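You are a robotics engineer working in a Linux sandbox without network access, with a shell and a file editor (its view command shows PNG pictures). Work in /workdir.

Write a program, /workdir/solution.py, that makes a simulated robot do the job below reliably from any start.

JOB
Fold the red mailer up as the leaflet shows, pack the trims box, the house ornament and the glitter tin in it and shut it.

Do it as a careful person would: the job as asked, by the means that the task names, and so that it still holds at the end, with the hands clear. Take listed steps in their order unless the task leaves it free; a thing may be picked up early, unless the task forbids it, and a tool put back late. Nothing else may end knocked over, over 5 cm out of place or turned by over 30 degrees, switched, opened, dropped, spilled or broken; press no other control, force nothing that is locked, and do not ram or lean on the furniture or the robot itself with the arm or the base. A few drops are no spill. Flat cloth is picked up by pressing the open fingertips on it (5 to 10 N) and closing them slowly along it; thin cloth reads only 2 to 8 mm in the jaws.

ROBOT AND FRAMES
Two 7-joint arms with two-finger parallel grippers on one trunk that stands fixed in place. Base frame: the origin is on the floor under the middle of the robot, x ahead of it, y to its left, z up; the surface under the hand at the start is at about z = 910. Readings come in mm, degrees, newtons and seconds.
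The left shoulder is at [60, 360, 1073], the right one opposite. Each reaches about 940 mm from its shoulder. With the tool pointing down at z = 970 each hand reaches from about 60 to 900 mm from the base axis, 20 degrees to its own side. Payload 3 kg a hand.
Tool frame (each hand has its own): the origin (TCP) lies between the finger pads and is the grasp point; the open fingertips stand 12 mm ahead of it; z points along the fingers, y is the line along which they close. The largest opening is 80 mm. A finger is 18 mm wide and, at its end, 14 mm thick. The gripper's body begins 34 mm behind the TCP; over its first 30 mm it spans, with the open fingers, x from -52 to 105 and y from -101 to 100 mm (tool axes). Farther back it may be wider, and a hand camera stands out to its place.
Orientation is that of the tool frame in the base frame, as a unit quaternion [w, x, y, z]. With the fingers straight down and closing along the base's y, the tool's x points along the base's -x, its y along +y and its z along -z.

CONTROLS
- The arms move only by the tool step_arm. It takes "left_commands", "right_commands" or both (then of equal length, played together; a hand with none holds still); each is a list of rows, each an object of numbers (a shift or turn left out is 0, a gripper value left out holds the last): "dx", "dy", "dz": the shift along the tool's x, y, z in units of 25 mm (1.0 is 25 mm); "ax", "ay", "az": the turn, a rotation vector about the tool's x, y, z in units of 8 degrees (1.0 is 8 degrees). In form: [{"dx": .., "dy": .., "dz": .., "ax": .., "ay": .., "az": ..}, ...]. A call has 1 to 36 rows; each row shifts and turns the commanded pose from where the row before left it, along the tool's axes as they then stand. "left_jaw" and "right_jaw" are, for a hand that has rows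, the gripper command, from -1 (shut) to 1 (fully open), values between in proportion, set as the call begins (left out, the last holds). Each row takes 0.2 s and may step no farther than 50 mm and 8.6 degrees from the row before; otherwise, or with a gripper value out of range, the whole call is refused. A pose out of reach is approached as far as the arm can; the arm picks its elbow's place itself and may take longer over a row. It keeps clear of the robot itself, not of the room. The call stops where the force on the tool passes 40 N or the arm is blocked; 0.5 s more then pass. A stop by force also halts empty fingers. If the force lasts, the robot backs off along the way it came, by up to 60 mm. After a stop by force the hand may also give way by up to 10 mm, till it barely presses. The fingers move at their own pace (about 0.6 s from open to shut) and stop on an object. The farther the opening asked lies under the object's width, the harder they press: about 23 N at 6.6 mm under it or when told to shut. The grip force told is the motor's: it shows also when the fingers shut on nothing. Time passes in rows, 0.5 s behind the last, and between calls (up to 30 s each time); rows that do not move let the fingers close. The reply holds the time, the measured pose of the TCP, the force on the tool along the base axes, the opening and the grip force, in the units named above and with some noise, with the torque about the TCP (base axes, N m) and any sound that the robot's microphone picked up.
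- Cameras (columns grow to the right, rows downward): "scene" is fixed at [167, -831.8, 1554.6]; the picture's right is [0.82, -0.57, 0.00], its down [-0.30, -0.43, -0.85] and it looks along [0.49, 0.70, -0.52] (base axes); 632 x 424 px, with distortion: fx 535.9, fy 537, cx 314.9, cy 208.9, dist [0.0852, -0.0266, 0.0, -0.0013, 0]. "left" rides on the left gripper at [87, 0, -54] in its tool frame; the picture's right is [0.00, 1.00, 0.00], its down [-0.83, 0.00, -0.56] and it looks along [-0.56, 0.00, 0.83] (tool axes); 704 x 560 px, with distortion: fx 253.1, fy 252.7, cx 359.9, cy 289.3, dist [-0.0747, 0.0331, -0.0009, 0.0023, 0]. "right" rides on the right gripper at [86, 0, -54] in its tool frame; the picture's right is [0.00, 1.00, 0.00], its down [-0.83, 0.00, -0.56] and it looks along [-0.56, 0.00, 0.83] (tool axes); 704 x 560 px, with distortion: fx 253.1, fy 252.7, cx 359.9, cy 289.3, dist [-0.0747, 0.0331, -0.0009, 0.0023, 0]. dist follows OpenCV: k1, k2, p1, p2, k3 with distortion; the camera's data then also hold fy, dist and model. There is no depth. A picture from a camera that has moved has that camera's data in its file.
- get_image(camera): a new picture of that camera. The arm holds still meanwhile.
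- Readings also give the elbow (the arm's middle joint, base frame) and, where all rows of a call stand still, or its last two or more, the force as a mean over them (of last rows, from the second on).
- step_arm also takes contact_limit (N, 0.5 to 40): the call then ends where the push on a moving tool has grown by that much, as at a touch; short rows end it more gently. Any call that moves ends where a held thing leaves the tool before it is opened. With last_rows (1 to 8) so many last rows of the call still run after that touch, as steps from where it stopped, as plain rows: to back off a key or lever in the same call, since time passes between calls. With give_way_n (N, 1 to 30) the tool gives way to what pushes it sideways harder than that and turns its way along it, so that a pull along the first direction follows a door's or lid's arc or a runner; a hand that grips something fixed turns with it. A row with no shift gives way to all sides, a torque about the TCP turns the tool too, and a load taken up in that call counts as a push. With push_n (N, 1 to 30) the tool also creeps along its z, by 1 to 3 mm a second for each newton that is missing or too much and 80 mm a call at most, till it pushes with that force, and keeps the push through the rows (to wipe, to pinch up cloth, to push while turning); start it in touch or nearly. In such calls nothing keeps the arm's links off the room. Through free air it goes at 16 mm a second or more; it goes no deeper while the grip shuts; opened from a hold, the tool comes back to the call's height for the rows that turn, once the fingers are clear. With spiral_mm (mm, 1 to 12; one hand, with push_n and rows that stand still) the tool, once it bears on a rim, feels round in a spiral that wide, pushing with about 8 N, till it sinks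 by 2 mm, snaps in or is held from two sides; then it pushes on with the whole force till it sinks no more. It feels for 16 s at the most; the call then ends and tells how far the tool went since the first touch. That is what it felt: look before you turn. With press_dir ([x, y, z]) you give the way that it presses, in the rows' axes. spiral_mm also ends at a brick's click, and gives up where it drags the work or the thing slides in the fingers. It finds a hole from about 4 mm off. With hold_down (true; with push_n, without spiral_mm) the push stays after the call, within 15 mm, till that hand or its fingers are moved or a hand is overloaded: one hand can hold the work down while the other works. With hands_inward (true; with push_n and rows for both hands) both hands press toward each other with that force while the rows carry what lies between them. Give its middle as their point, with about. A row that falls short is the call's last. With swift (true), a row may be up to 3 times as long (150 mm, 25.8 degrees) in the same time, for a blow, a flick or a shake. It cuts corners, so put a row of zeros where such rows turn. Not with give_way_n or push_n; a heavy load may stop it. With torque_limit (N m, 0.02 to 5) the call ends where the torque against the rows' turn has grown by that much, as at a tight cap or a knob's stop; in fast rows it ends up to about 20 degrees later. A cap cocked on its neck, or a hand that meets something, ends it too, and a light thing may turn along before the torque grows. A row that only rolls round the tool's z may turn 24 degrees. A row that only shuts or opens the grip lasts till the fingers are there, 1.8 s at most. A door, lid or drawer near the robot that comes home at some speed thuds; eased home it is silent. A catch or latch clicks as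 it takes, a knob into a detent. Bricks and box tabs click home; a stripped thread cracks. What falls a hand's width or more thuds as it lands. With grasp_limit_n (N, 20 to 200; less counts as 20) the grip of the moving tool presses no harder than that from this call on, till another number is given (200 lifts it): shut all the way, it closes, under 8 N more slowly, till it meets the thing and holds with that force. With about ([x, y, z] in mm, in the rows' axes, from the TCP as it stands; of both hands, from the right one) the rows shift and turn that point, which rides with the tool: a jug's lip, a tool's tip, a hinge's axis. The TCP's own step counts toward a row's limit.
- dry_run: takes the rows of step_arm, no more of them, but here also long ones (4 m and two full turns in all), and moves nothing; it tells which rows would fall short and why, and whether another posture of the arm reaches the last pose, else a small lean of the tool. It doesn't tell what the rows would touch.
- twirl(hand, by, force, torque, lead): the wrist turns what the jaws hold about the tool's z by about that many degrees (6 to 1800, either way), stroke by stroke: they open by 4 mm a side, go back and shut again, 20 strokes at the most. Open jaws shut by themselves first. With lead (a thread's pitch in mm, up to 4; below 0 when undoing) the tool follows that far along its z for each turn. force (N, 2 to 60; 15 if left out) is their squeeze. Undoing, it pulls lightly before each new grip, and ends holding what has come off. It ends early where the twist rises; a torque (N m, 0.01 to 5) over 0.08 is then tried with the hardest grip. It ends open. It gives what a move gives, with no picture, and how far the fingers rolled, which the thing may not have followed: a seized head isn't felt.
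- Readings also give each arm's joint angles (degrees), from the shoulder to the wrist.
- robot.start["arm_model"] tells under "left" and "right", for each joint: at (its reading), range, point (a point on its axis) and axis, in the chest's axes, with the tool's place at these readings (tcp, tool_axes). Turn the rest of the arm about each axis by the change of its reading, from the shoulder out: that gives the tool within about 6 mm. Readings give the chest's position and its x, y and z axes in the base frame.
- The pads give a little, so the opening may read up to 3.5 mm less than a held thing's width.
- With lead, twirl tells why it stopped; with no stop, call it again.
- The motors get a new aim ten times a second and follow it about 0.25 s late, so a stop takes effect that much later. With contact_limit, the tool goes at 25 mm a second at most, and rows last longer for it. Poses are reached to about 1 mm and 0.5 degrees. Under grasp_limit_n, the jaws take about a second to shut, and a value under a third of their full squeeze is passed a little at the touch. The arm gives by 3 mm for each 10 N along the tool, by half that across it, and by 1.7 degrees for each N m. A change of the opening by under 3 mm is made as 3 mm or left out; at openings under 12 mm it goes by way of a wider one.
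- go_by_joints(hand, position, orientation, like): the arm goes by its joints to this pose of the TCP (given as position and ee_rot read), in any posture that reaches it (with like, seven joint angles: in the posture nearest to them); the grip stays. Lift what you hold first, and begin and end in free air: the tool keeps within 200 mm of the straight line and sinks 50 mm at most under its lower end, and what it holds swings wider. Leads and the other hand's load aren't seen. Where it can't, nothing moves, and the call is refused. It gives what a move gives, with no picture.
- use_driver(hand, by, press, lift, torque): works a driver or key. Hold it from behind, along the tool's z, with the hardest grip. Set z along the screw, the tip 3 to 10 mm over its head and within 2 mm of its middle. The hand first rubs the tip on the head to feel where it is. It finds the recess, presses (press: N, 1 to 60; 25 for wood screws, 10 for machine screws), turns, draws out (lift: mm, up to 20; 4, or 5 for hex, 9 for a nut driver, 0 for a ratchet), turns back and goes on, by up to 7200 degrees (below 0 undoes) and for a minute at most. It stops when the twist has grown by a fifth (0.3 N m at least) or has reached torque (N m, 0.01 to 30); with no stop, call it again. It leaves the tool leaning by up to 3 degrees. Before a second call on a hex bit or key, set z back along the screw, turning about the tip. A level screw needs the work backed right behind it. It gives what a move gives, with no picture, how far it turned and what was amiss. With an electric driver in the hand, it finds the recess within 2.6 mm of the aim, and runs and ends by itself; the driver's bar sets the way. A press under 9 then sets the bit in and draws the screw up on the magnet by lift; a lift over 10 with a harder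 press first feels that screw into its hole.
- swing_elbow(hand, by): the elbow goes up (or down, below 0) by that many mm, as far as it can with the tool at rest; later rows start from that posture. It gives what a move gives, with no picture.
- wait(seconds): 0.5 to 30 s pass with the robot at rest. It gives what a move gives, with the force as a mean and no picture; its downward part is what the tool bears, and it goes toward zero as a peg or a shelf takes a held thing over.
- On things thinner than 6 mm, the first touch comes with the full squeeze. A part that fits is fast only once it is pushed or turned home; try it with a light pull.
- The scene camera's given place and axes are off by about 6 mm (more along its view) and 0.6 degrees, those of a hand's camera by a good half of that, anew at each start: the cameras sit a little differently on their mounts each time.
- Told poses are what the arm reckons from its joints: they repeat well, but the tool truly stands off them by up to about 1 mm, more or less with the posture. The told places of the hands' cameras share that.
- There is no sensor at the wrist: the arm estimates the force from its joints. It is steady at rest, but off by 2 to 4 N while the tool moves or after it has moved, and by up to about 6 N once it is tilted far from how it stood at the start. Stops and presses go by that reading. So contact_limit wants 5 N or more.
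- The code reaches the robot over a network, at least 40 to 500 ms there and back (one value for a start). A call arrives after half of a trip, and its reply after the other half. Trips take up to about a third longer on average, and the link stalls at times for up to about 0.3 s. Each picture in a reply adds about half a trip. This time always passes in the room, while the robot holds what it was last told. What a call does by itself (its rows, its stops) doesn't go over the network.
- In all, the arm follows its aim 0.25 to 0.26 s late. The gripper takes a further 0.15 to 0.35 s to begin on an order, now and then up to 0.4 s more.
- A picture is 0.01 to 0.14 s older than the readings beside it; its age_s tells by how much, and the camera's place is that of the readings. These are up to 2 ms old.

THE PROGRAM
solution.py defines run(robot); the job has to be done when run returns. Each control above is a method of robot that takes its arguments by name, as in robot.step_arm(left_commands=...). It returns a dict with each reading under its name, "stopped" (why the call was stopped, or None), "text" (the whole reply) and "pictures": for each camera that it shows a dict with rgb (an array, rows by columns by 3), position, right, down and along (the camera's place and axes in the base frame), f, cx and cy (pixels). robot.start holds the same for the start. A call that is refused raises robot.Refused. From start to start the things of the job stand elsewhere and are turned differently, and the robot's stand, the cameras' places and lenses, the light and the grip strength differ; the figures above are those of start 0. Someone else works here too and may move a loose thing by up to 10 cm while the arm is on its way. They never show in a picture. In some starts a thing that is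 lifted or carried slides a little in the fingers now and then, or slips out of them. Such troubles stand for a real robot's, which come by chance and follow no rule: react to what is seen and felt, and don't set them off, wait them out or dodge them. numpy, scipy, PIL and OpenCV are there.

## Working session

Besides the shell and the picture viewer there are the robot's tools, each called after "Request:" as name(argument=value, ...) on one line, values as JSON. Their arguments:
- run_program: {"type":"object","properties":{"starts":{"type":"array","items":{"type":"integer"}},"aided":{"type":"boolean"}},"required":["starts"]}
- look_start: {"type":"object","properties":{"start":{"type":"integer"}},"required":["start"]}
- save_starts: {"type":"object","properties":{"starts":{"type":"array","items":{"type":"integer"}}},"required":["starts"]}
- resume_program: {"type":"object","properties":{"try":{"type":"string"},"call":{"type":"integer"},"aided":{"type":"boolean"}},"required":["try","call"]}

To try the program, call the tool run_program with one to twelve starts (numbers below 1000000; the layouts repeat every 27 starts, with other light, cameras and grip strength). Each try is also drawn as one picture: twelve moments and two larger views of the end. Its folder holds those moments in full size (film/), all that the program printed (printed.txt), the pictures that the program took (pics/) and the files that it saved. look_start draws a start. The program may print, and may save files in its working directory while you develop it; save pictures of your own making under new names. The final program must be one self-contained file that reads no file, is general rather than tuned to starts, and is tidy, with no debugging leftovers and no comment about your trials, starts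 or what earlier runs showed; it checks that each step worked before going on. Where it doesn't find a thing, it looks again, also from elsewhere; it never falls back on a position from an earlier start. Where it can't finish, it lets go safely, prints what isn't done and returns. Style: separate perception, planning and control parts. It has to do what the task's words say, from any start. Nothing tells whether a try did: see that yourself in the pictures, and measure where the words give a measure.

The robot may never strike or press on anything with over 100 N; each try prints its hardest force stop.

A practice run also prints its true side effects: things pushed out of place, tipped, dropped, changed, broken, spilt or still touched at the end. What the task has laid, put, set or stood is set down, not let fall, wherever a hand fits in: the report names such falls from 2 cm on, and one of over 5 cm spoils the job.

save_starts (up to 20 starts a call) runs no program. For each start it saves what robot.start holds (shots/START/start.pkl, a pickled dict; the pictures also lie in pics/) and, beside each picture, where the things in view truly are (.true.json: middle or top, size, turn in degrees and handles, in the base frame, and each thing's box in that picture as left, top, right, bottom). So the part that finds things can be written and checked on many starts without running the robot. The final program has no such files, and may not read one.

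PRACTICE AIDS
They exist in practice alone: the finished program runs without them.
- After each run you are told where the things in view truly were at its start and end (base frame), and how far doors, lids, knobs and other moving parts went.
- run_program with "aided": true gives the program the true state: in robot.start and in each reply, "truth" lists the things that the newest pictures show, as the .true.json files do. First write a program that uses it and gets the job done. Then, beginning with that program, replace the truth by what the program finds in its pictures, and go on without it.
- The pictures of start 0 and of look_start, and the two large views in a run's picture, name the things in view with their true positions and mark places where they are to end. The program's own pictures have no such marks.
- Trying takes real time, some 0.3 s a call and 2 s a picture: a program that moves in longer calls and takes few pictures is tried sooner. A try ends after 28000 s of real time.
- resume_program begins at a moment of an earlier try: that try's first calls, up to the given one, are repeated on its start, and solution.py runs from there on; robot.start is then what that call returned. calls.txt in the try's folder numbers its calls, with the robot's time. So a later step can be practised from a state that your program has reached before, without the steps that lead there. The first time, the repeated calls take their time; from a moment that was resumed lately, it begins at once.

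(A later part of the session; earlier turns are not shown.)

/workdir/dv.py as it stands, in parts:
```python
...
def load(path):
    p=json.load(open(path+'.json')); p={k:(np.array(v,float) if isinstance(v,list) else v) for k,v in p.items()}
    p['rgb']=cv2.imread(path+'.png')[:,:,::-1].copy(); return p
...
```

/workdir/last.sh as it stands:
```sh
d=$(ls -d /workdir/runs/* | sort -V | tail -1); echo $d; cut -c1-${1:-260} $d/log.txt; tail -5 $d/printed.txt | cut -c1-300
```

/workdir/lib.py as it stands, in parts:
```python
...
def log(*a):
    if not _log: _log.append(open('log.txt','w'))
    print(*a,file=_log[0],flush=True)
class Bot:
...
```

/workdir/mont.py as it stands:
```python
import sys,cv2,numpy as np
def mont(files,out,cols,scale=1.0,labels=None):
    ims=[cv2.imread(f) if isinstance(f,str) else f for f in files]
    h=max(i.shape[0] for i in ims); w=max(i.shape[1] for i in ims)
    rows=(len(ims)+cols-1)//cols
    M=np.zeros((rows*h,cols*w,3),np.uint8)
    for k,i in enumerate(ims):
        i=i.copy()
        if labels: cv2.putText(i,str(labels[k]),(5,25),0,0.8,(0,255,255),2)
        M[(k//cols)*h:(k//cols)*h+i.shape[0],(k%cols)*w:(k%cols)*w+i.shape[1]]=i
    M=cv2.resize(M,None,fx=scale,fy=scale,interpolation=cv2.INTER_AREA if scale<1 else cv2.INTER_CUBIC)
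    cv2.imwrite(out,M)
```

```bash
cd /workdir
python3 - <<'E'
import pickle,numpy as np
for s in range(27):
    d=pickle.load(open(f'/workdir/shots/{s}/start.pkl','rb'))
    p=d['pictures']; l=p['left']
    print(s,d['left_position'],d['right_position'],d['left_ee_rot'],d['arm_model']['left']['point'][0],d['chest position'],l['rgb'].shape[:2],l['f'],np.round(l['position']-d['left_position']),np.round(l['along'],2),p['scene']['rgb'].shape[:2])
E
```

```text
0 [643.1, 259.8, 1191.4] [612.8, -294.4, 1167.3] [0.0, 0.0, 1.0, 0.0] [60.0, 360.0, 0.0] [-0.0, 0.1, 1073.0] (560, 704) 253.1 [-86.   0.  54.] [ 0.56  0.   -0.83] (424, 632)
1 [529.4, 158.8, 1171.5] [517.8, -261.3, 1208.8] [0.0, 0.0, 1.0, -0.001] [60.0, 360.0, 0.0] [0.0, 0.1, 1072.9] (560, 704) 253.1 [-86.  -0.  54.] [ 0.56 -0.   -0.83] (424, 632)
2 [542.9, 205.7, 1233.5] [517.2, -209.8, 1235.5] [0.001, 0.0, 1.0, 0.0] [60.0, 360.0, 0.0] [0.0, 0.0, 1072.8] (560, 704) 253.1 [-86.  -1.  54.] [ 0.56 -0.   -0.83] (424, 632)
3 [513.2, 189.2, 1223.3] [595.1, -346.7, 1187.3] [0.0, 0.0, 1.0, 0.0] [60.0, 360.0, 0.0] [-0.1, -0.0, 1073.0] (560, 704) 253.1 [-87.   1.  54.] [ 0.56  0.   -0.83] (424, 632)
4 [572.5, 257.5, 1207.6] [522.2, -295.8, 1231.6] [0.0, 0.0, 1.0, 0.0] [60.0, 360.0, 0.0] [-0.0, 0.1, 1072.9] (560, 704) 253.1 [-87.   0.  54.] [ 0.56  0.   -0.83] (424, 632)
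5 [531.8, 165.9, 1192.2] [485.2, -215.1, 1176.8] [0.0, 0.0, 1.0, 0.0] [60.0, 360.0, 0.0] [-0.1, -0.1, 1072.8] (560, 704) 253.1 [-86.   1.  54.] [ 0.56 -0.   -0.83] (424, 632)
6 [591.1, 213.9, 1217.4] [575.2, -248.4, 1151.9] [-0.001, 0.0, 1.0, 0.0] [60.0, 360.0, 0.0] [0.1, 0.1, 1072.9] (560, 704) 253.1 [-86.   0.  54.] [ 0.56  0.   -0.83] (424, 632)
7 [625.2, 264.3, 1146.6] [537.7, -253.4, 1171.1] [0.0, -0.001, 1.0, 0.0] [60.0, 360.0, 0.0] [-0.0, -0.1, 1072.9] (560, 704) 253.1 [-87.   0.  54.] [ 0.56  0.   -0.83] (424, 632)
8 [516.0, 232.5, 1213.4] [598.6, -325.4, 1239.7] [0.0, 0.001, 1.0, 0.0] [60.0, 360.0, 0.0] [-0.1, 0.0, 1073.1] (560, 704) 253.1 [-86.   1.  54.] [ 0.56 -0.   -0.83] (424, 632)
9 [613.6, 256.2, 1145.9] [487.9, -262.6, 1169.8] [0.0, -0.001, 1.0, 0.0] [60.0, 360.0, 0.0] [0.0, -0.1, 1073.0] (560, 704) 253.1 [-86.  -0.  54.] [ 0.56  0.   -0.83] (424, 632)
10 [599.7, 297.8, 1244.2] [481.9, -244.1, 1155.1] [0.0, 0.0, 1.0, 0.0] [60.0, 360.0, 0.0] [-0.2, -0.1, 1073.2] (560, 704) 253.1 [-87.   0.  54.] [ 0.56 -0.   -0.83] (424, 632)
11 [494.0, 231.6, 1190.3] [561.2, -176.8, 1197.6] [0.0, 0.0, 1.0, 0.0] [60.0, 360.0, 0.0] [0.1, -0.2, 1072.9] (560, 704) 253.1 [-86.   0.  54.] [ 0.56  0.   -0.83] (424, 632)
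12 [494.8, 223.3, 1179.0] [527.0, -154.9, 1153.1] [0.001, 0.0, 1.0, 0.0] [60.0, 360.0, 0.0] [-0.0, -0.1, 1072.9] (560, 704) 253.1 [-87.   0.  53.] [ 0.56 -0.   -0.83] (424, 632)
13 [591.5, 270.0, 1236.1] [504.2, -223.3, 1229.7] [0.0, 0.001, 1.0, 0.0] [60.0, 360.0, 0.0] [-0.1, 0.1, 1073.0] (560, 704) 253.1 [-87.  -1.  54.] [ 0.56 -0.   -0.83] (424, 632)
14 [514.9, 141.2, 1198.4] [465.5, -289.1, 1151.9] [0.0, -0.001, 1.0, -0.001] [60.0, 360.0, 0.0] [0.0, -0.1, 1072.9] (560, 704) 253.1 [-87.   1.  54.] [ 0.56 -0.   -0.83] (424, 632)
15 [545.6, 155.2, 1227.6] [575.7, -354.6, 1156.5] [0.0, -0.001, 1.0, 0.0] [60.0, 360.0, 0.0] [0.1, 0.2, 1072.9] (560, 704) 253.1 [-86.   0.  54.] [ 0.56  0.   -0.83] (424, 632)
16 [556.5, 145.6, 1232.0] [479.0, -275.6, 1206.2] [0.0, 0.0, 1.0, 0.0] [60.0, 360.0, 0.0] [0.2, -0.2, 1073.0] (560, 704) 253.1 [-87.   0.  54.] [ 0.56 -0.   -0.83] (424, 632)
17 [532.2, 191.1, 1152.3] [569.5, -296.6, 1209.2] [0.0, 0.0, 1.0, 0.0] [60.0, 360.0, 0.0] [0.2, 0.0, 1073.0] (560, 704) 253.1 [-86.   1.  54.] [ 0.56  0.   -0.83] (424, 632)
18 [533.2, 244.6, 1213.5] [596.6, -250.4, 1148.9] [0.0, 0.0, 1.0, 0.0] [60.0, 360.0, 0.0] [-0.1, 0.0, 1073.2] (560, 704) 253.1 [-87.  -0.  54.] [ 0.56 -0.   -0.83] (424, 632)
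19 [541.1, 238.4, 1241.0] [485.1, -179.1, 1158.8] [0.0, 0.0, 1.0, -0.001] [60.0, 360.0, 0.0] [0.2, 0.0, 1073.0] (560, 704) 253.1 [-86.   0.  54.] [ 0.56  0.   -0.83] (424, 632)
20 [571.3, 267.2, 1212.7] [506.1, -210.4, 1151.0] [-0.001, 0.0, 1.0, 0.0] [60.0, 360.0, 0.0] [-0.1, 0.1, 1073.1] (560, 704) 253.1 [-87.  -0.  54.] [ 0.56  0.   -0.83] (424, 632)
21 [505.4, 129.6, 1210.0] [559.8, -230.0, 1212.4] [0.0, 0.0, 1.0, 0.0] [60.0, 360.0, 0.0] [-0.0, 0.0, 1072.9] (560, 704) 253.1 [-87.   0.  54.] [ 0.56 -0.   -0.83] (424, 632)
22 [582.1, 43.3, 1172.4] [427.4, -307.2, 1171.7] [0.0, 0.0, 1.0, 0.0] [60.0, 360.0, 0.0] [0.1, 0.1, 1072.9] (560, 704) 253.1 [-87.  -0.  54.] [ 0.56 -0.   -0.83] (424, 632)
23 [544.1, 241.9, 1216.7] [633.0, -256.9, 1190.4] [0.0, 0.0, 1.0, 0.0] [60.0, 360.0, 0.0] [0.0, -0.0, 1073.0] (560, 704) 253.1 [-86.   0.  54.] [ 0.56  0.   -0.83] (424, 632)
24 [525.4, 271.1, 1154.0] [475.8, -230.3, 1173.8] [0.0, 0.0, 1.0, 0.0] [60.0, 360.0, 0.0] [0.0, -0.1, 1073.2] (560, 704) 253.1 [-86.  -1.  54.] [ 0.56  0.   -0.83] (424, 632)
25 [589.9, 340.9, 1228.9] [594.9, -237.8, 1231.4] [0.0, 0.0, 1.0, 0.0] [60.0, 360.0, 0.0] [0.1, 0.1, 1073.0] (560, 704) 253.1 [-86.  -0.  54.] [ 0.56  0.   -0.83] (424, 632)
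26 [614.5, 163.6, 1229.2] [640.4, -258.2, 1246.5] [0.001, -0.001, 1.0, 0.0] [60.0, 360.0, 0.0] [0.0, -0.0, 1073.2] (560, 704) 253.1 [-86.  -0.  54.] [ 0.56 -0.   -0.83] (424, 632)
```

```bash
cd /workdir && ls && cat lib.py && cat dv.py mont.py last.sh && cat solution.py
```

```text
__pycache__
dv.py
last.sh
lib.py
mont.py
pics
runs
shots
solution.py
start0
view
import numpy as np, time, json, pickle, os, sys
from scipy.spatial.transform import Rotation as Rot
np.set_printoptions(precision=1,suppress=True,linewidth=200)
A=lambda *a: np.array(a,float)
def q2R(q): return Rot.from_quat([q[1],q[2],q[3],q[0]]).as_matrix()
def rot(axis,deg): 
    axis=np.asarray(axis,float); return Rot.from_rotvec(axis/np.linalg.norm(axis)*np.radians(deg)).as_matrix()
Rx=lambda a:rot([1,0,0],a); Ry=lambda a:rot([0,1,0],a); Rz=lambda a:rot([0,0,1],a)
DOWN=np.diag([-1.,1,-1])
def T(p=(0,0,0),R=np.eye(3)):
    M=np.eye(4); M[:3,:3]=R; M[:3,3]=p; return M
def inv(M): return T(-M[:3,:3].T@M[:3,3],M[:3,:3].T)
def ang(Ra,Rb): return np.degrees(np.linalg.norm(Rot.from_matrix(Ra.T@Rb).as_rotvec()))
def interp(a,b,step=40,turn=7.5):
    rv=Rot.from_matrix(a[:3,:3].T@b[:3,:3]).as_rotvec(); d=b[:3,3]-a[:3,3]
    n=int(max(1,np.ceil(np.linalg.norm(d)/step-1e-6),np.ceil(np.degrees(np.linalg.norm(rv))/turn-1e-6)))
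    return [T(a[:3,3]+d*k/n,a[:3,:3]@Rot.from_rotvec(rv*k/n).as_matrix()) for k in range(1,n+1)]
def row(a,b):
    d=a[:3,:3].T@(b[:3,3]-a[:3,3])/25; r=np.degrees(Rot.from_matrix(a[:3,:3].T@b[:3,:3]).as_rotvec())/8
    return dict(zip(['dx','dy','dz','ax','ay','az'],map(float,np.r_[d,r])))
_log=[]
def log(*a):
    if not _log: _log.append(open('log.txt','w'))
    print(*a,file=_log[0],flush=True)
class Bot:
    def __init__(s,robot):
        s.r=robot; s.s=robot.start; s.cmd={h:s.pose(h) for h in ('left','right')}; s.tr={}; s.note(s.s); s.n=0
    def note(s,r):
        for t in r.get('truth') or []: s.tr[t['name']]=t
        s.last=r.get('truth') or []
    def pose(s,h): return T(s.s[h+'_position'],q2R(s.s[h+'_ee_rot']))
    def force(s,h): return np.array(s.s[h+'_force'])
    def go(s,left=None,right=None,step=40,turn=7.5,jl=None,jr=None,say=None,sync=False,check=True,**o):
        P={}
        for h,w in (('left',left),('right',right)):
            if w is None: continue
            if isinstance(w,np.ndarray) and w.ndim==2: w=[w]
            cur=s.cmd[h]; P[h]=[]
            for x in w: P[h]+=interp(cur,x,step,turn); cur=x
        n=max(map(len,P.values()))
        for h in P: P[h]+= [P[h][-1]]*(n-len(P[h]))
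        for i in range(0,n,36):
            kw=dict(o)
            for h in P:
                seq=[s.cmd[h]]+P[h][i:i+36]; kw[h+'_commands']=[row(a,b) for a,b in zip(seq,seq[1:])]; s.cmd[h]=seq[-1]
            if check:
                d=s.r.dry_run(**{k:v for k,v in kw.items() if k.endswith('_commands')}); s.n+=1
                if d['text']!='every row is in reach': log('DRY',say,d['text'])
                if d['text']!='every row is in reach': raise RuntimeError('reach')
            if jl is not None: kw['left_jaw']=jl/40-1
            if jr is not None: kw['right_jaw']=jr/40-1
            s.s=s.r.step_arm(**kw); s.note(s.s); s.n+=1
            extra=[l for l in s.s['text'].split('\n') if not l.startswith(('t:','left_','right_','chest','left joints','right joints','truth'))]
            if say is not None or s.s['stopped'] or extra:
                log(f"#{s.n} t={s.s['t']} {say}",*[f"{h[0]} p{s.pose(h)[:3,3]} e{s.pose(h)[:3,3]-s.cmd[h][:3,3]} {ang(s.pose(h)[:3,:3],s.cmd[h][:3,:3]):.1f} F{s.force(h)} w{s.s[h+'_gripper_width']}" for h in P],'STOP' if s.s['stopped'] else '',*[e[:110] for e in extra])
            if s.s['stopped'] or sync:
                for h in P: s.cmd[h]=s.pose(h)
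                if s.s['stopped'] and 'contact_limit' not in o: raise RuntimeError(s.s['stopped'])
                if s.s['stopped']: break
        return s.s['stopped']
    def pic(s,cam):
        r=s.r.get_image(camera=cam); s.note(r); s.n+=1; return r['pictures'][cam]
    def mailer(s):
        m=s.tr['red mailer']; return T([m['centre'][0],m['centre'][1],910],Rz(m['yaw']))
    def angles(s):
        log('   ',' '.join(sorted(''.join(w[0] for w in t['name'][11:].split())+'='+str(t['now']) for t in s.last if 'now' in t and 'mailer' in t['name'] and abs(t['now'])>1.5)),[(t['centre'],t['yaw'],t['tilt']) for t in s.last if t['name']=='red mailer'])
def tool(tip,z,x,at=(0,0,12)):
    """tool pose with point `at` (tool frame) at tip, z along z, x near x"""
    z=np.array(z,float); z/=np.linalg.norm(z); x=np.array(x,float); x-=z*(x@z); x/=np.linalg.norm(x)
    R=np.c_[x,np.cross(z,x),z]; return T(np.array(tip,float)-R@np.array(at,float),R)
def up(M,d): return T([0,0,d])@M
import json,cv2,numpy as np
from mont import mont
def load(path):
    p=json.load(open(path+'.json')); p={k:(np.array(v,float) if isinstance(v,list) else v) for k,v in p.items()}
    p['rgb']=cv2.imread(path+'.png')[:,:,::-1].copy(); return p
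def project(p,P):
    d=np.asarray(P,float)-p['position']
    z=d@p['along']; z=np.where(z>1,z,np.nan); x=d@p['right']/z; y=d@p['down']/z
    k1,k2,p1,p2,k3=p['dist']; r2=x*x+y*y; g=1+k1*r2+k2*r2*r2+k3*r2**3
    xd=x*g+2*p1*x*y+p2*(r2+2*x*x); yd=y*g+p1*(r2+2*y*y)+2*p2*x*y
    return np.stack([p['cx']+p['f']*xd,p['cy']+p['fy']*yd],-1)
def ortho(p,c,yaw,ur,vr,z,s=2):
    u=np.arange(ur[0]*s,ur[1]*s)/s; v=np.arange(vr[1]*s,vr[0]*s,-1)/s
    U,V=np.meshgrid(u,v); a=np.radians(yaw)
    P=np.stack([c[0]+U*np.cos(a)-V*np.sin(a),c[1]+U*np.sin(a)+V*np.cos(a),np.full(U.shape,z)],-1)
    m=np.nan_to_num(project(p,P),nan=-1).astype(np.float32)
    return cv2.remap(p['rgb'],m[...,0],m[...,1],cv2.INTER_CUBIC)[:,:,::-1].copy()
def grid(im,ur,vr,s,step=20):
    for u in range(int(np.ceil(ur[0]/step))*step,ur[1],step):
        x=int((u-ur[0])*s); im[::4,x]=(255,255,0); cv2.putText(im,str(u),(x+1,12),0,0.4,(0,255,255),1)
    for v in range(int(np.ceil(vr[0]/step))*step+step,vr[1],step):
        y=int((vr[1]-v)*s); im[y,::4]=(255,255,0); cv2.putText(im,str(v),(0,y-2),0,0.4,(0,255,255),1)
    return im
import sys,cv2,numpy as np
def mont(files,out,cols,scale=1.0,labels=None):
    ims=[cv2.imread(f) if isinstance(f,str) else f for f in files]
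    h=max(i.shape[0] for i in ims); w=max(i.shape[1] for i in ims)
    rows=(len(ims)+cols-1)//cols
    M=np.zeros((rows*h,cols*w,3),np.uint8)
    for k,i in enumerate(ims):
        i=i.copy()
        if labels: cv2.putText(i,str(labels[k]),(5,25),0,0.8,(0,255,255),2)
        M[(k//cols)*h:(k//cols)*h+i.shape[0],(k%cols)*w:(k%cols)*w+i.shape[1]]=i
    M=cv2.resize(M,None,fx=scale,fy=scale,interpolation=cv2.INTER_AREA if scale<1 else cv2.INTER_CUBIC)
    cv2.imwrite(out,M)
d=$(ls -d /workdir/runs/* | sort -V | tail -1); echo $d; cut -c1-${1:-260} $d/log.txt; tail -5 $d/printed.txt | cut -c1-300
import sys; sys.path.insert(0,'/workdir')
from lib import *
def run(robot):
    b=Bot(robot); M=T([598,132,910],Rz(-85))
    b.go(right=[b.cmd['right']]*4,jr=40)
    b.go(right=[up(b.cmd['right'],60)])
    H=M@tool([-190,0,3],[np.sin(.4),0,-np.cos(.4)],[-1,0,0],at=(9,0,12))
    b.go(left=[up(H,60),up(H,5)])
    b.go(left=[b.cmd['left']]*10,push_n=25,press_dir=list(H[:3,:3].T@[0,0,-1]),hold_down=True,say='press')
    b.pic('left'); b.angles()
    def at(th,ov=10,tilt=28,gap=0):
        a=np.radians(th); t=np.radians(tilt); face=th+tilt>=90
        p=A(25,-54.1,1.5)+(66-ov*face)*A(0,-np.cos(a),np.sin(a))+(1.5+gap)*A(0,-np.sin(a),-np.cos(a))
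        return M@tool(p,[0,np.sin(t),-np.cos(t)],[0,1,0],at=(9,0,12-ov*(not face)))
    b.go(right=[up(at(50),60),at(50)],jr=0); cur=50
    for th,hold in ((120,0),(120,15),(140,0),(155,0),(165,0),(165,15),(172,0)):
        b.go(right=[at(a) for a in np.arange(cur,th+.1,5)]+[at(th)]*3,say=f'to {th}'); b.angles()
        if hold: robot.wait(seconds=hold); b.go(right=b.cmd['right'],say='held'); b.angles()
        cur=50
        b.go(right=[at(a,gap=2) for a in np.arange(th-5,cur-.1,-5)]); b.angles()
    robot.wait(seconds=30); b.go(right=b.cmd['right']); b.angles()
    robot.wait(seconds=30); b.go(right=b.cmd['right']); b.angles()
    b.pic('left')
```

View /workdir/start0/pics/000_scene.png

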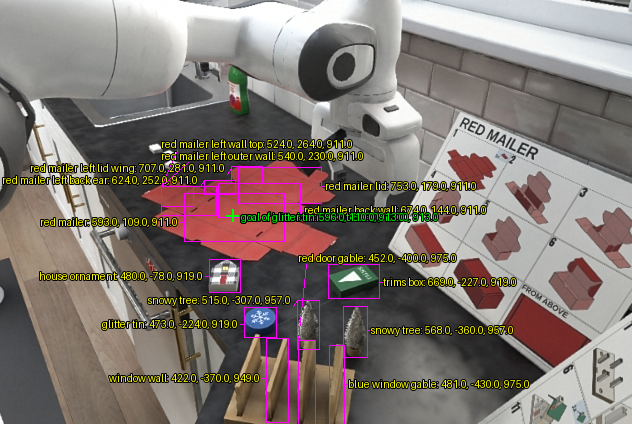

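```bash
cd /workdir && ls runs view && python3 -c "
import cv2
im=cv2.imread('shots/2/pics/'+[f for f in __import__('os').listdir('shots/2/pics') if f.endswith('left.png')][0])
print(im.shape)
cv2.imwrite('view/a.png',im)
" && cat runs/007*/log.txt 2>/dev/null | head -30; ls runs/007*; head -c 2500 runs/007*/printed.txt
```

```text
runs:
003_start0
004_start2
005_start2
006_start2
007_start2
008_start2
009_start2
010_start2
011_start2
012_start2
013_start2
014_start2
015_start2
016_start2
017_start2
018_start2

view:
a.png
b.png
(560, 704, 3)
    lfe=-0.0 fw=0.0 low=-0.0 lwt=0.0 [([630.0, 126.0, 911.0], -92.0, 0)]
#4 t=7.6 press l p[635.  255.3 927.9] e[ 0.5  0.  -5.1] 0.2 F[-8.1 -3.3 31. ] w79.8 
[[-0.  -1.   0.1]
 [-1.   0.  -0. ]
 [ 0.  -0.1 -1. ]]
#6 t=12.6 above r p[543.5  88.8 931.9] e[ 0.  -0.2  0.5] 0.2 F[0.3 0.7 1.6] w80.0 
#8 t=15.9 table r p[543.3  88.5 926.9] e[-0.2 -0.5  4.5] 0.3 F[-0.1 -0.6  2.8] w80.0 STOP stopped in row 9 (right hand): the force on the tool changed by as much as was asked; the commanded pose now l
#10 t=18.1 in r p[546.3  89.4 926.5] e[-1.   1.  -0.4] 0.3 F[-3.1  0.1  2.9] w80.0 
    low=-0.1 fw=0.0 lwt=0.6 liw=-0.0 rfe=-0.0 lbe=0.0 lfe=0.0 row=0.0 rwt=-0.0 bw=0.0 llw=0.0 [([630.0, 126.0, 911.0], -92.0, 0)]
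#13 t=20.7 lift r p[546.5  89.3 926.6] e[-1.5  1.  -1.3] 0.3 F[-3.5 -0.1  1.5] w80.0 
    low=-0.0 fw=0.0 lwt=0.6 liw=-0.0 rfe=-0.0 lbe=0.0 lfe=0.0 row=-0.0 rwt=-0.0 bw=0.0 llw=0.0 [([630.0, 126.0, 912.0], -92.0, 0)]
#15 t=22.6 lift r p[547.4  89.3 927.8] e[-1.3  1.  -1.1] 0.1 F[-4.3  0.4  0.5] w80.0 
    low=0.2 fw=0.6 lwt=0.6 liw=-0.0 rfe=-0.0 lbe=0.2 lfe=0.2 row=-0.0 rwt=-0.0 bw=0.0 llw=0.2 [([631.0, 127.0, 912.0], -91.0, 0)]
#17 t=24.7 lift r p[547.9  88.9 928.5] e[-1.5  0.6 -1.4] 0.1 F[-4.8  0.6  0.3] w80.0 
    low=0.3 fw=0.9 lwt=0.6 liw=-0.0 rfe=-0.0 lbe=0.3 lfe=0.3 row=-0.0 rwt=-0.0 bw=0.0 llw=0.3 [([631.0, 127.0, 912.0], -91.0, 0)]
#19 t=26.7 lift r p[548.6  88.6 929.1] e[-1.5  0.3 -1.8] 0.4 F[-6.4 -1.4  0.6] w80.0 
    low=0.5 fw=1.2 lwt=0.6 liw=-0.0 rfe=-0.0 lbe=0.5 lfe=0.4 row=-0.0 rwt=-0.0 bw=-0.0 llw=0.4 [([632.0, 127.0, 912.0], -91.0, 1)]
#21 t=28.7 lift r p[549.3  88.5 930.3] e[-1.5  0.3 -1.6] 0.4 F[-6.3 -1.4  0.4] w80.0 
    low=0.6 fw=1.8 lwt=0.6 liw=-0.0 rfe=-0.0 lbe=0.6 lfe=0.5 row=-0.0 rwt=-0.0 bw=-0.0 llw=0.5 [([632.0, 127.0, 913.0], -91.0, 1)]
#23 t=30.7 lift r p[549.6  88.5 931. ] e[-1.9  0.3 -1.9] 0.5 F[-6.3 -1.2  0.2] w80.0 
    low=0.7 fw=2.3 lwt=0.6 liw=-0.0 rfe=-0.0 lbe=0.8 lfe=0.6 row=-0.0 rwt=-0.0 bw=0.0 llw=0.7 [([633.0, 127.0, 913.0], -91.0, 1)]
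#25 t=32.7 lift r p[550.3  88.5 932. ] e[-1.9  0.3 -1.9] 0.5 F[-6.3 -1.  -0.1] w80.0 
    low=0.9 fw=2.8 lwt=0.6 liw=-0.0 rfe=-0.0 lbe=0.9 lfe=0.7 row=-0.0 rwt=-0.0 bw=0.0 llw=0.8 [([633.0, 127.0, 913.0], -91.0, 1)]
#27 t=34.8 lift r p[550.8  88.1 932.9] e[-2.1 -0.1 -2. ] 0.5 F[-5.9 -1.2 -0.2] w80.0 
    low=1.0 fw=3.2 lwt=0.6 liw=-0.0 rfe=-0.0 lbe=1.0 lfe=0.8 row=-0.0 rwt=-0.0 bw=0.0 llw=0.9 [([633.0, 127.0, 913.0], -91.0, 1)]
    low=1.0 fw=3.2 lwt=0.6 liw=-0.0 rfe=-0.0 lbe=1.0 lfe=0.8 row=-0.0 rwt=-0.0 bw=0.0 llw=0.9 [([634.0, 127.0, 913.0], -91.0, 1)]
#30 t=37.1 back r p[539.4  88.9 934. ] e[ 1.5  0.2 -0.9] 0.1 F[0.3 0.4 1.5] w80.0 
    low=-0.0 lwt=0.6 fw=0.9 liw=-0.0 rfe=-0.0 lbe=1.1 lfe=0.8 row=-0.0 bw=0.0 rwt=-0.0 llw=0.9 [([634.0, 127.0, 912.0], -91.0, 0)]
calls.txt
film
film.png
log.txt
pics
printed.txt
solution.py
```

View /workdir/view/a.png

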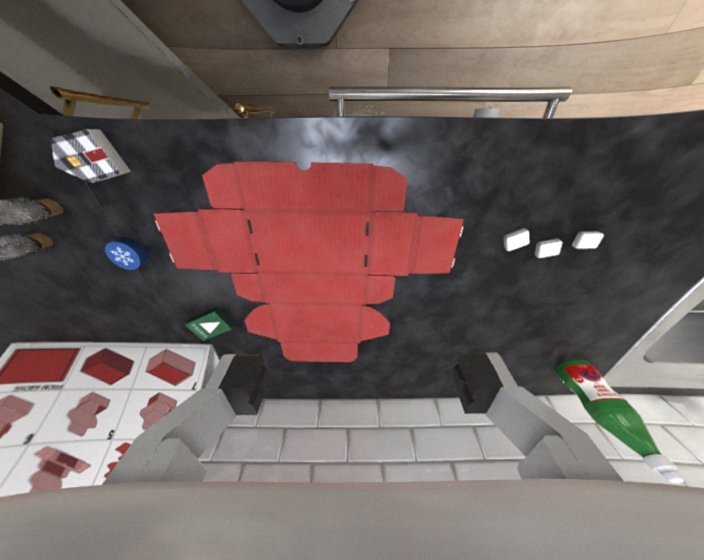

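```bash
cd /workdir && python3 -c "
import pickle,numpy as np
s=pickle.load(open('shots/2/start.pkl','rb'))
print(s.keys())
m=s['arm_model']['right']
print({k:(v if k!='joints' else None) for k,v in m.items()})
for j in m.get('joints',[]): print(j)
print(s['right_position'],s['right_joint angles'],s['chest position'])
"; python3 - <<'E'
import json,glob
for s in range(27):
    f=sorted(glob.glob(f'/workdir/shots/{s}/pics/*.true.json'))
    d={}
    for x in f:
        j=json.load(open(x)); 
        for t in (j if isinstance(j,list) else j.get('things',[])): d[t['name']]=t
    g=lambda n:(tuple(int(c) for c in d[n]['centre'][:2]) if n in d else None)
    e=g('blue window gable')
    print(s,g('red mailer'),int(d['red mailer']['yaw']),'edge',e[0]-79 if e else None,'items',g('trims box'),g('house ornament'),g('glitter tin'),'tabl',[g(n) for n in d if 'tablet' in n])
E
```

```text
dict_keys(['stopped', 'text', 't', 'left_position', 'left_ee_rot', 'left_force', 'left_wrist_torque', 'left_gripper_width', 'left_finger_force', 'left_joint angles', 'left_elbow', 'right_position', 'right_ee_rot', 'right_force', 'right_wrist_torque', 'right_gripper_width', 'right_finger_force', 'right_joint angles', 'right_elbow', 'chest position', 'chest axes', 'pictures', 'arm_model'])
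{'at': [8.87, -14.24, 8.08, 109.9, 1.98, 84.23, 16.58], 'range': [[-164.0, 164.0], [-99.0, 99.0], [-164.0, 164.0], [6.0, 174.0], [-164.0, 164.0], [-33.0, 179.0], [-209.0, 119.0]], 'point': [[60.0, -360.0, 0.0], [60.0, -360.0, 0.0], [-16.8, -372.0, 306.3], [59.6, -348.3, 326.4], [433.1, -234.6, 369.7], [433.1, -234.6, 369.7], [517.4, -209.7, 262.6]], 'axis': [[0.0, 0.0, 1.0], [-0.1543, 0.988, 0.0], [-0.2431, -0.038, 0.9693], [-0.2874, 0.9572, -0.0346], [0.9539, 0.2827, -0.1009], [-0.2842, 0.9588, -0.0003], [-0.0003, -0.0004, -1.0]], 'slides': [False, False, False, False, False, False, False], 'tcp': [517.4, -209.7, 162.6], 'tool_axes': [[-1.0, 0.0013, 0.0003], [0.0013, 1.0, -0.0004], [-0.0003, -0.0004, -1.0]]}
[517.2, -209.8, 1235.5] [8.9, -14.2, 8.1, 109.9, 2.0, 84.2, 16.6] [0.0, 0.0, 1072.8]
0 (593, 109) -66 edge 402 items (669, -227) (480, -78) (473, -224) tabl []
1 (615, 42) -70 edge None items (830, -233) (814, -134) (602, -238) tabl [(670, 310)]
2 (630, 126) -92 edge 452 items (798, -95) (500, -160) (640, -185) tabl []
3 (544, 33) -87 edge 452 items (801, -124) (611, -285) (794, -245) tabl []
4 (636, 121) -96 edge 502 items (799, -124) (598, -211) (725, -208) tabl []
5 (684, 62) 21 edge 452 items (745, -137) (531, -139) (637, -220) tabl []
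6 (607, 73) 34 edge 452 items (734, -160) (606, -186) (870, -53) tabl []
7 (662, 98) -70 edge None items (624, -204) (511, -281) (800, -138) tabl [(635, 420)]
8 (592, 110) -81 edge 502 items (813, -120) (565, -229) (659, -187) tabl []
9 (557, 134) -87 edge 452 items (806, -61) (693, -179) (803, -163) tabl []
10 (644, 163) -100 edge 502 items (775, -152) (576, -144) (680, -134) tabl []
11 (644, 201) -108 edge 452 items (756, -109) (542, -161) (477, 35) tabl []
12 (625, 159) -101 edge 452 items (663, -142) (536, -158) (818, -93) tabl []
13 (665, 127) -57 edge 502 items (809, -215) (586, -210) (722, -197) tabl []
14 (617, 52) -106 edge 452 items (737, -217) (526, -265) (631, -259) tabl []
15 (728, 101) 65 edge 552 items (853, -226) (662, -224) (771, -134) tabl []
16 (607, 12) -52 edge None items (613, -273) (515, -197) (749, -239) tabl []
17 (667, 75) -53 edge 402 items (633, -287) (511, -226) (638, -145) tabl [(570, 360)]
18 (577, 135) -74 edge 452 items (751, -64) (500, -110) (661, -161) tabl []
19 (689, 215) -141 edge 452 items (748, -203) (573, -214) (601, -102) tabl []
20 (583, 140) -72 edge 452 items (739, -169) (503, -93) (610, -235) tabl []
21 (642, 96) -112 edge 502 items (776, -183) (574, -223) (656, -157) tabl []
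22 (647, -16) 2 edge None items (730, -216) (531, -289) (609, -327) tabl []
23 (628, 181) -97 edge 452 items (765, -148) (514, -57) (560, -164) tabl []
24 (682, 165) 37 edge 502 items (817, -158) (577, -154) (672, -57) tabl []
25 (532, 155) -90 edge 452 items (792, -54) (600, -149) (696, -150) tabl [(620, 460)]
26 (614, 129) -149 edge None items (603, -234) (493, -201) (701, -198) tabl []
```

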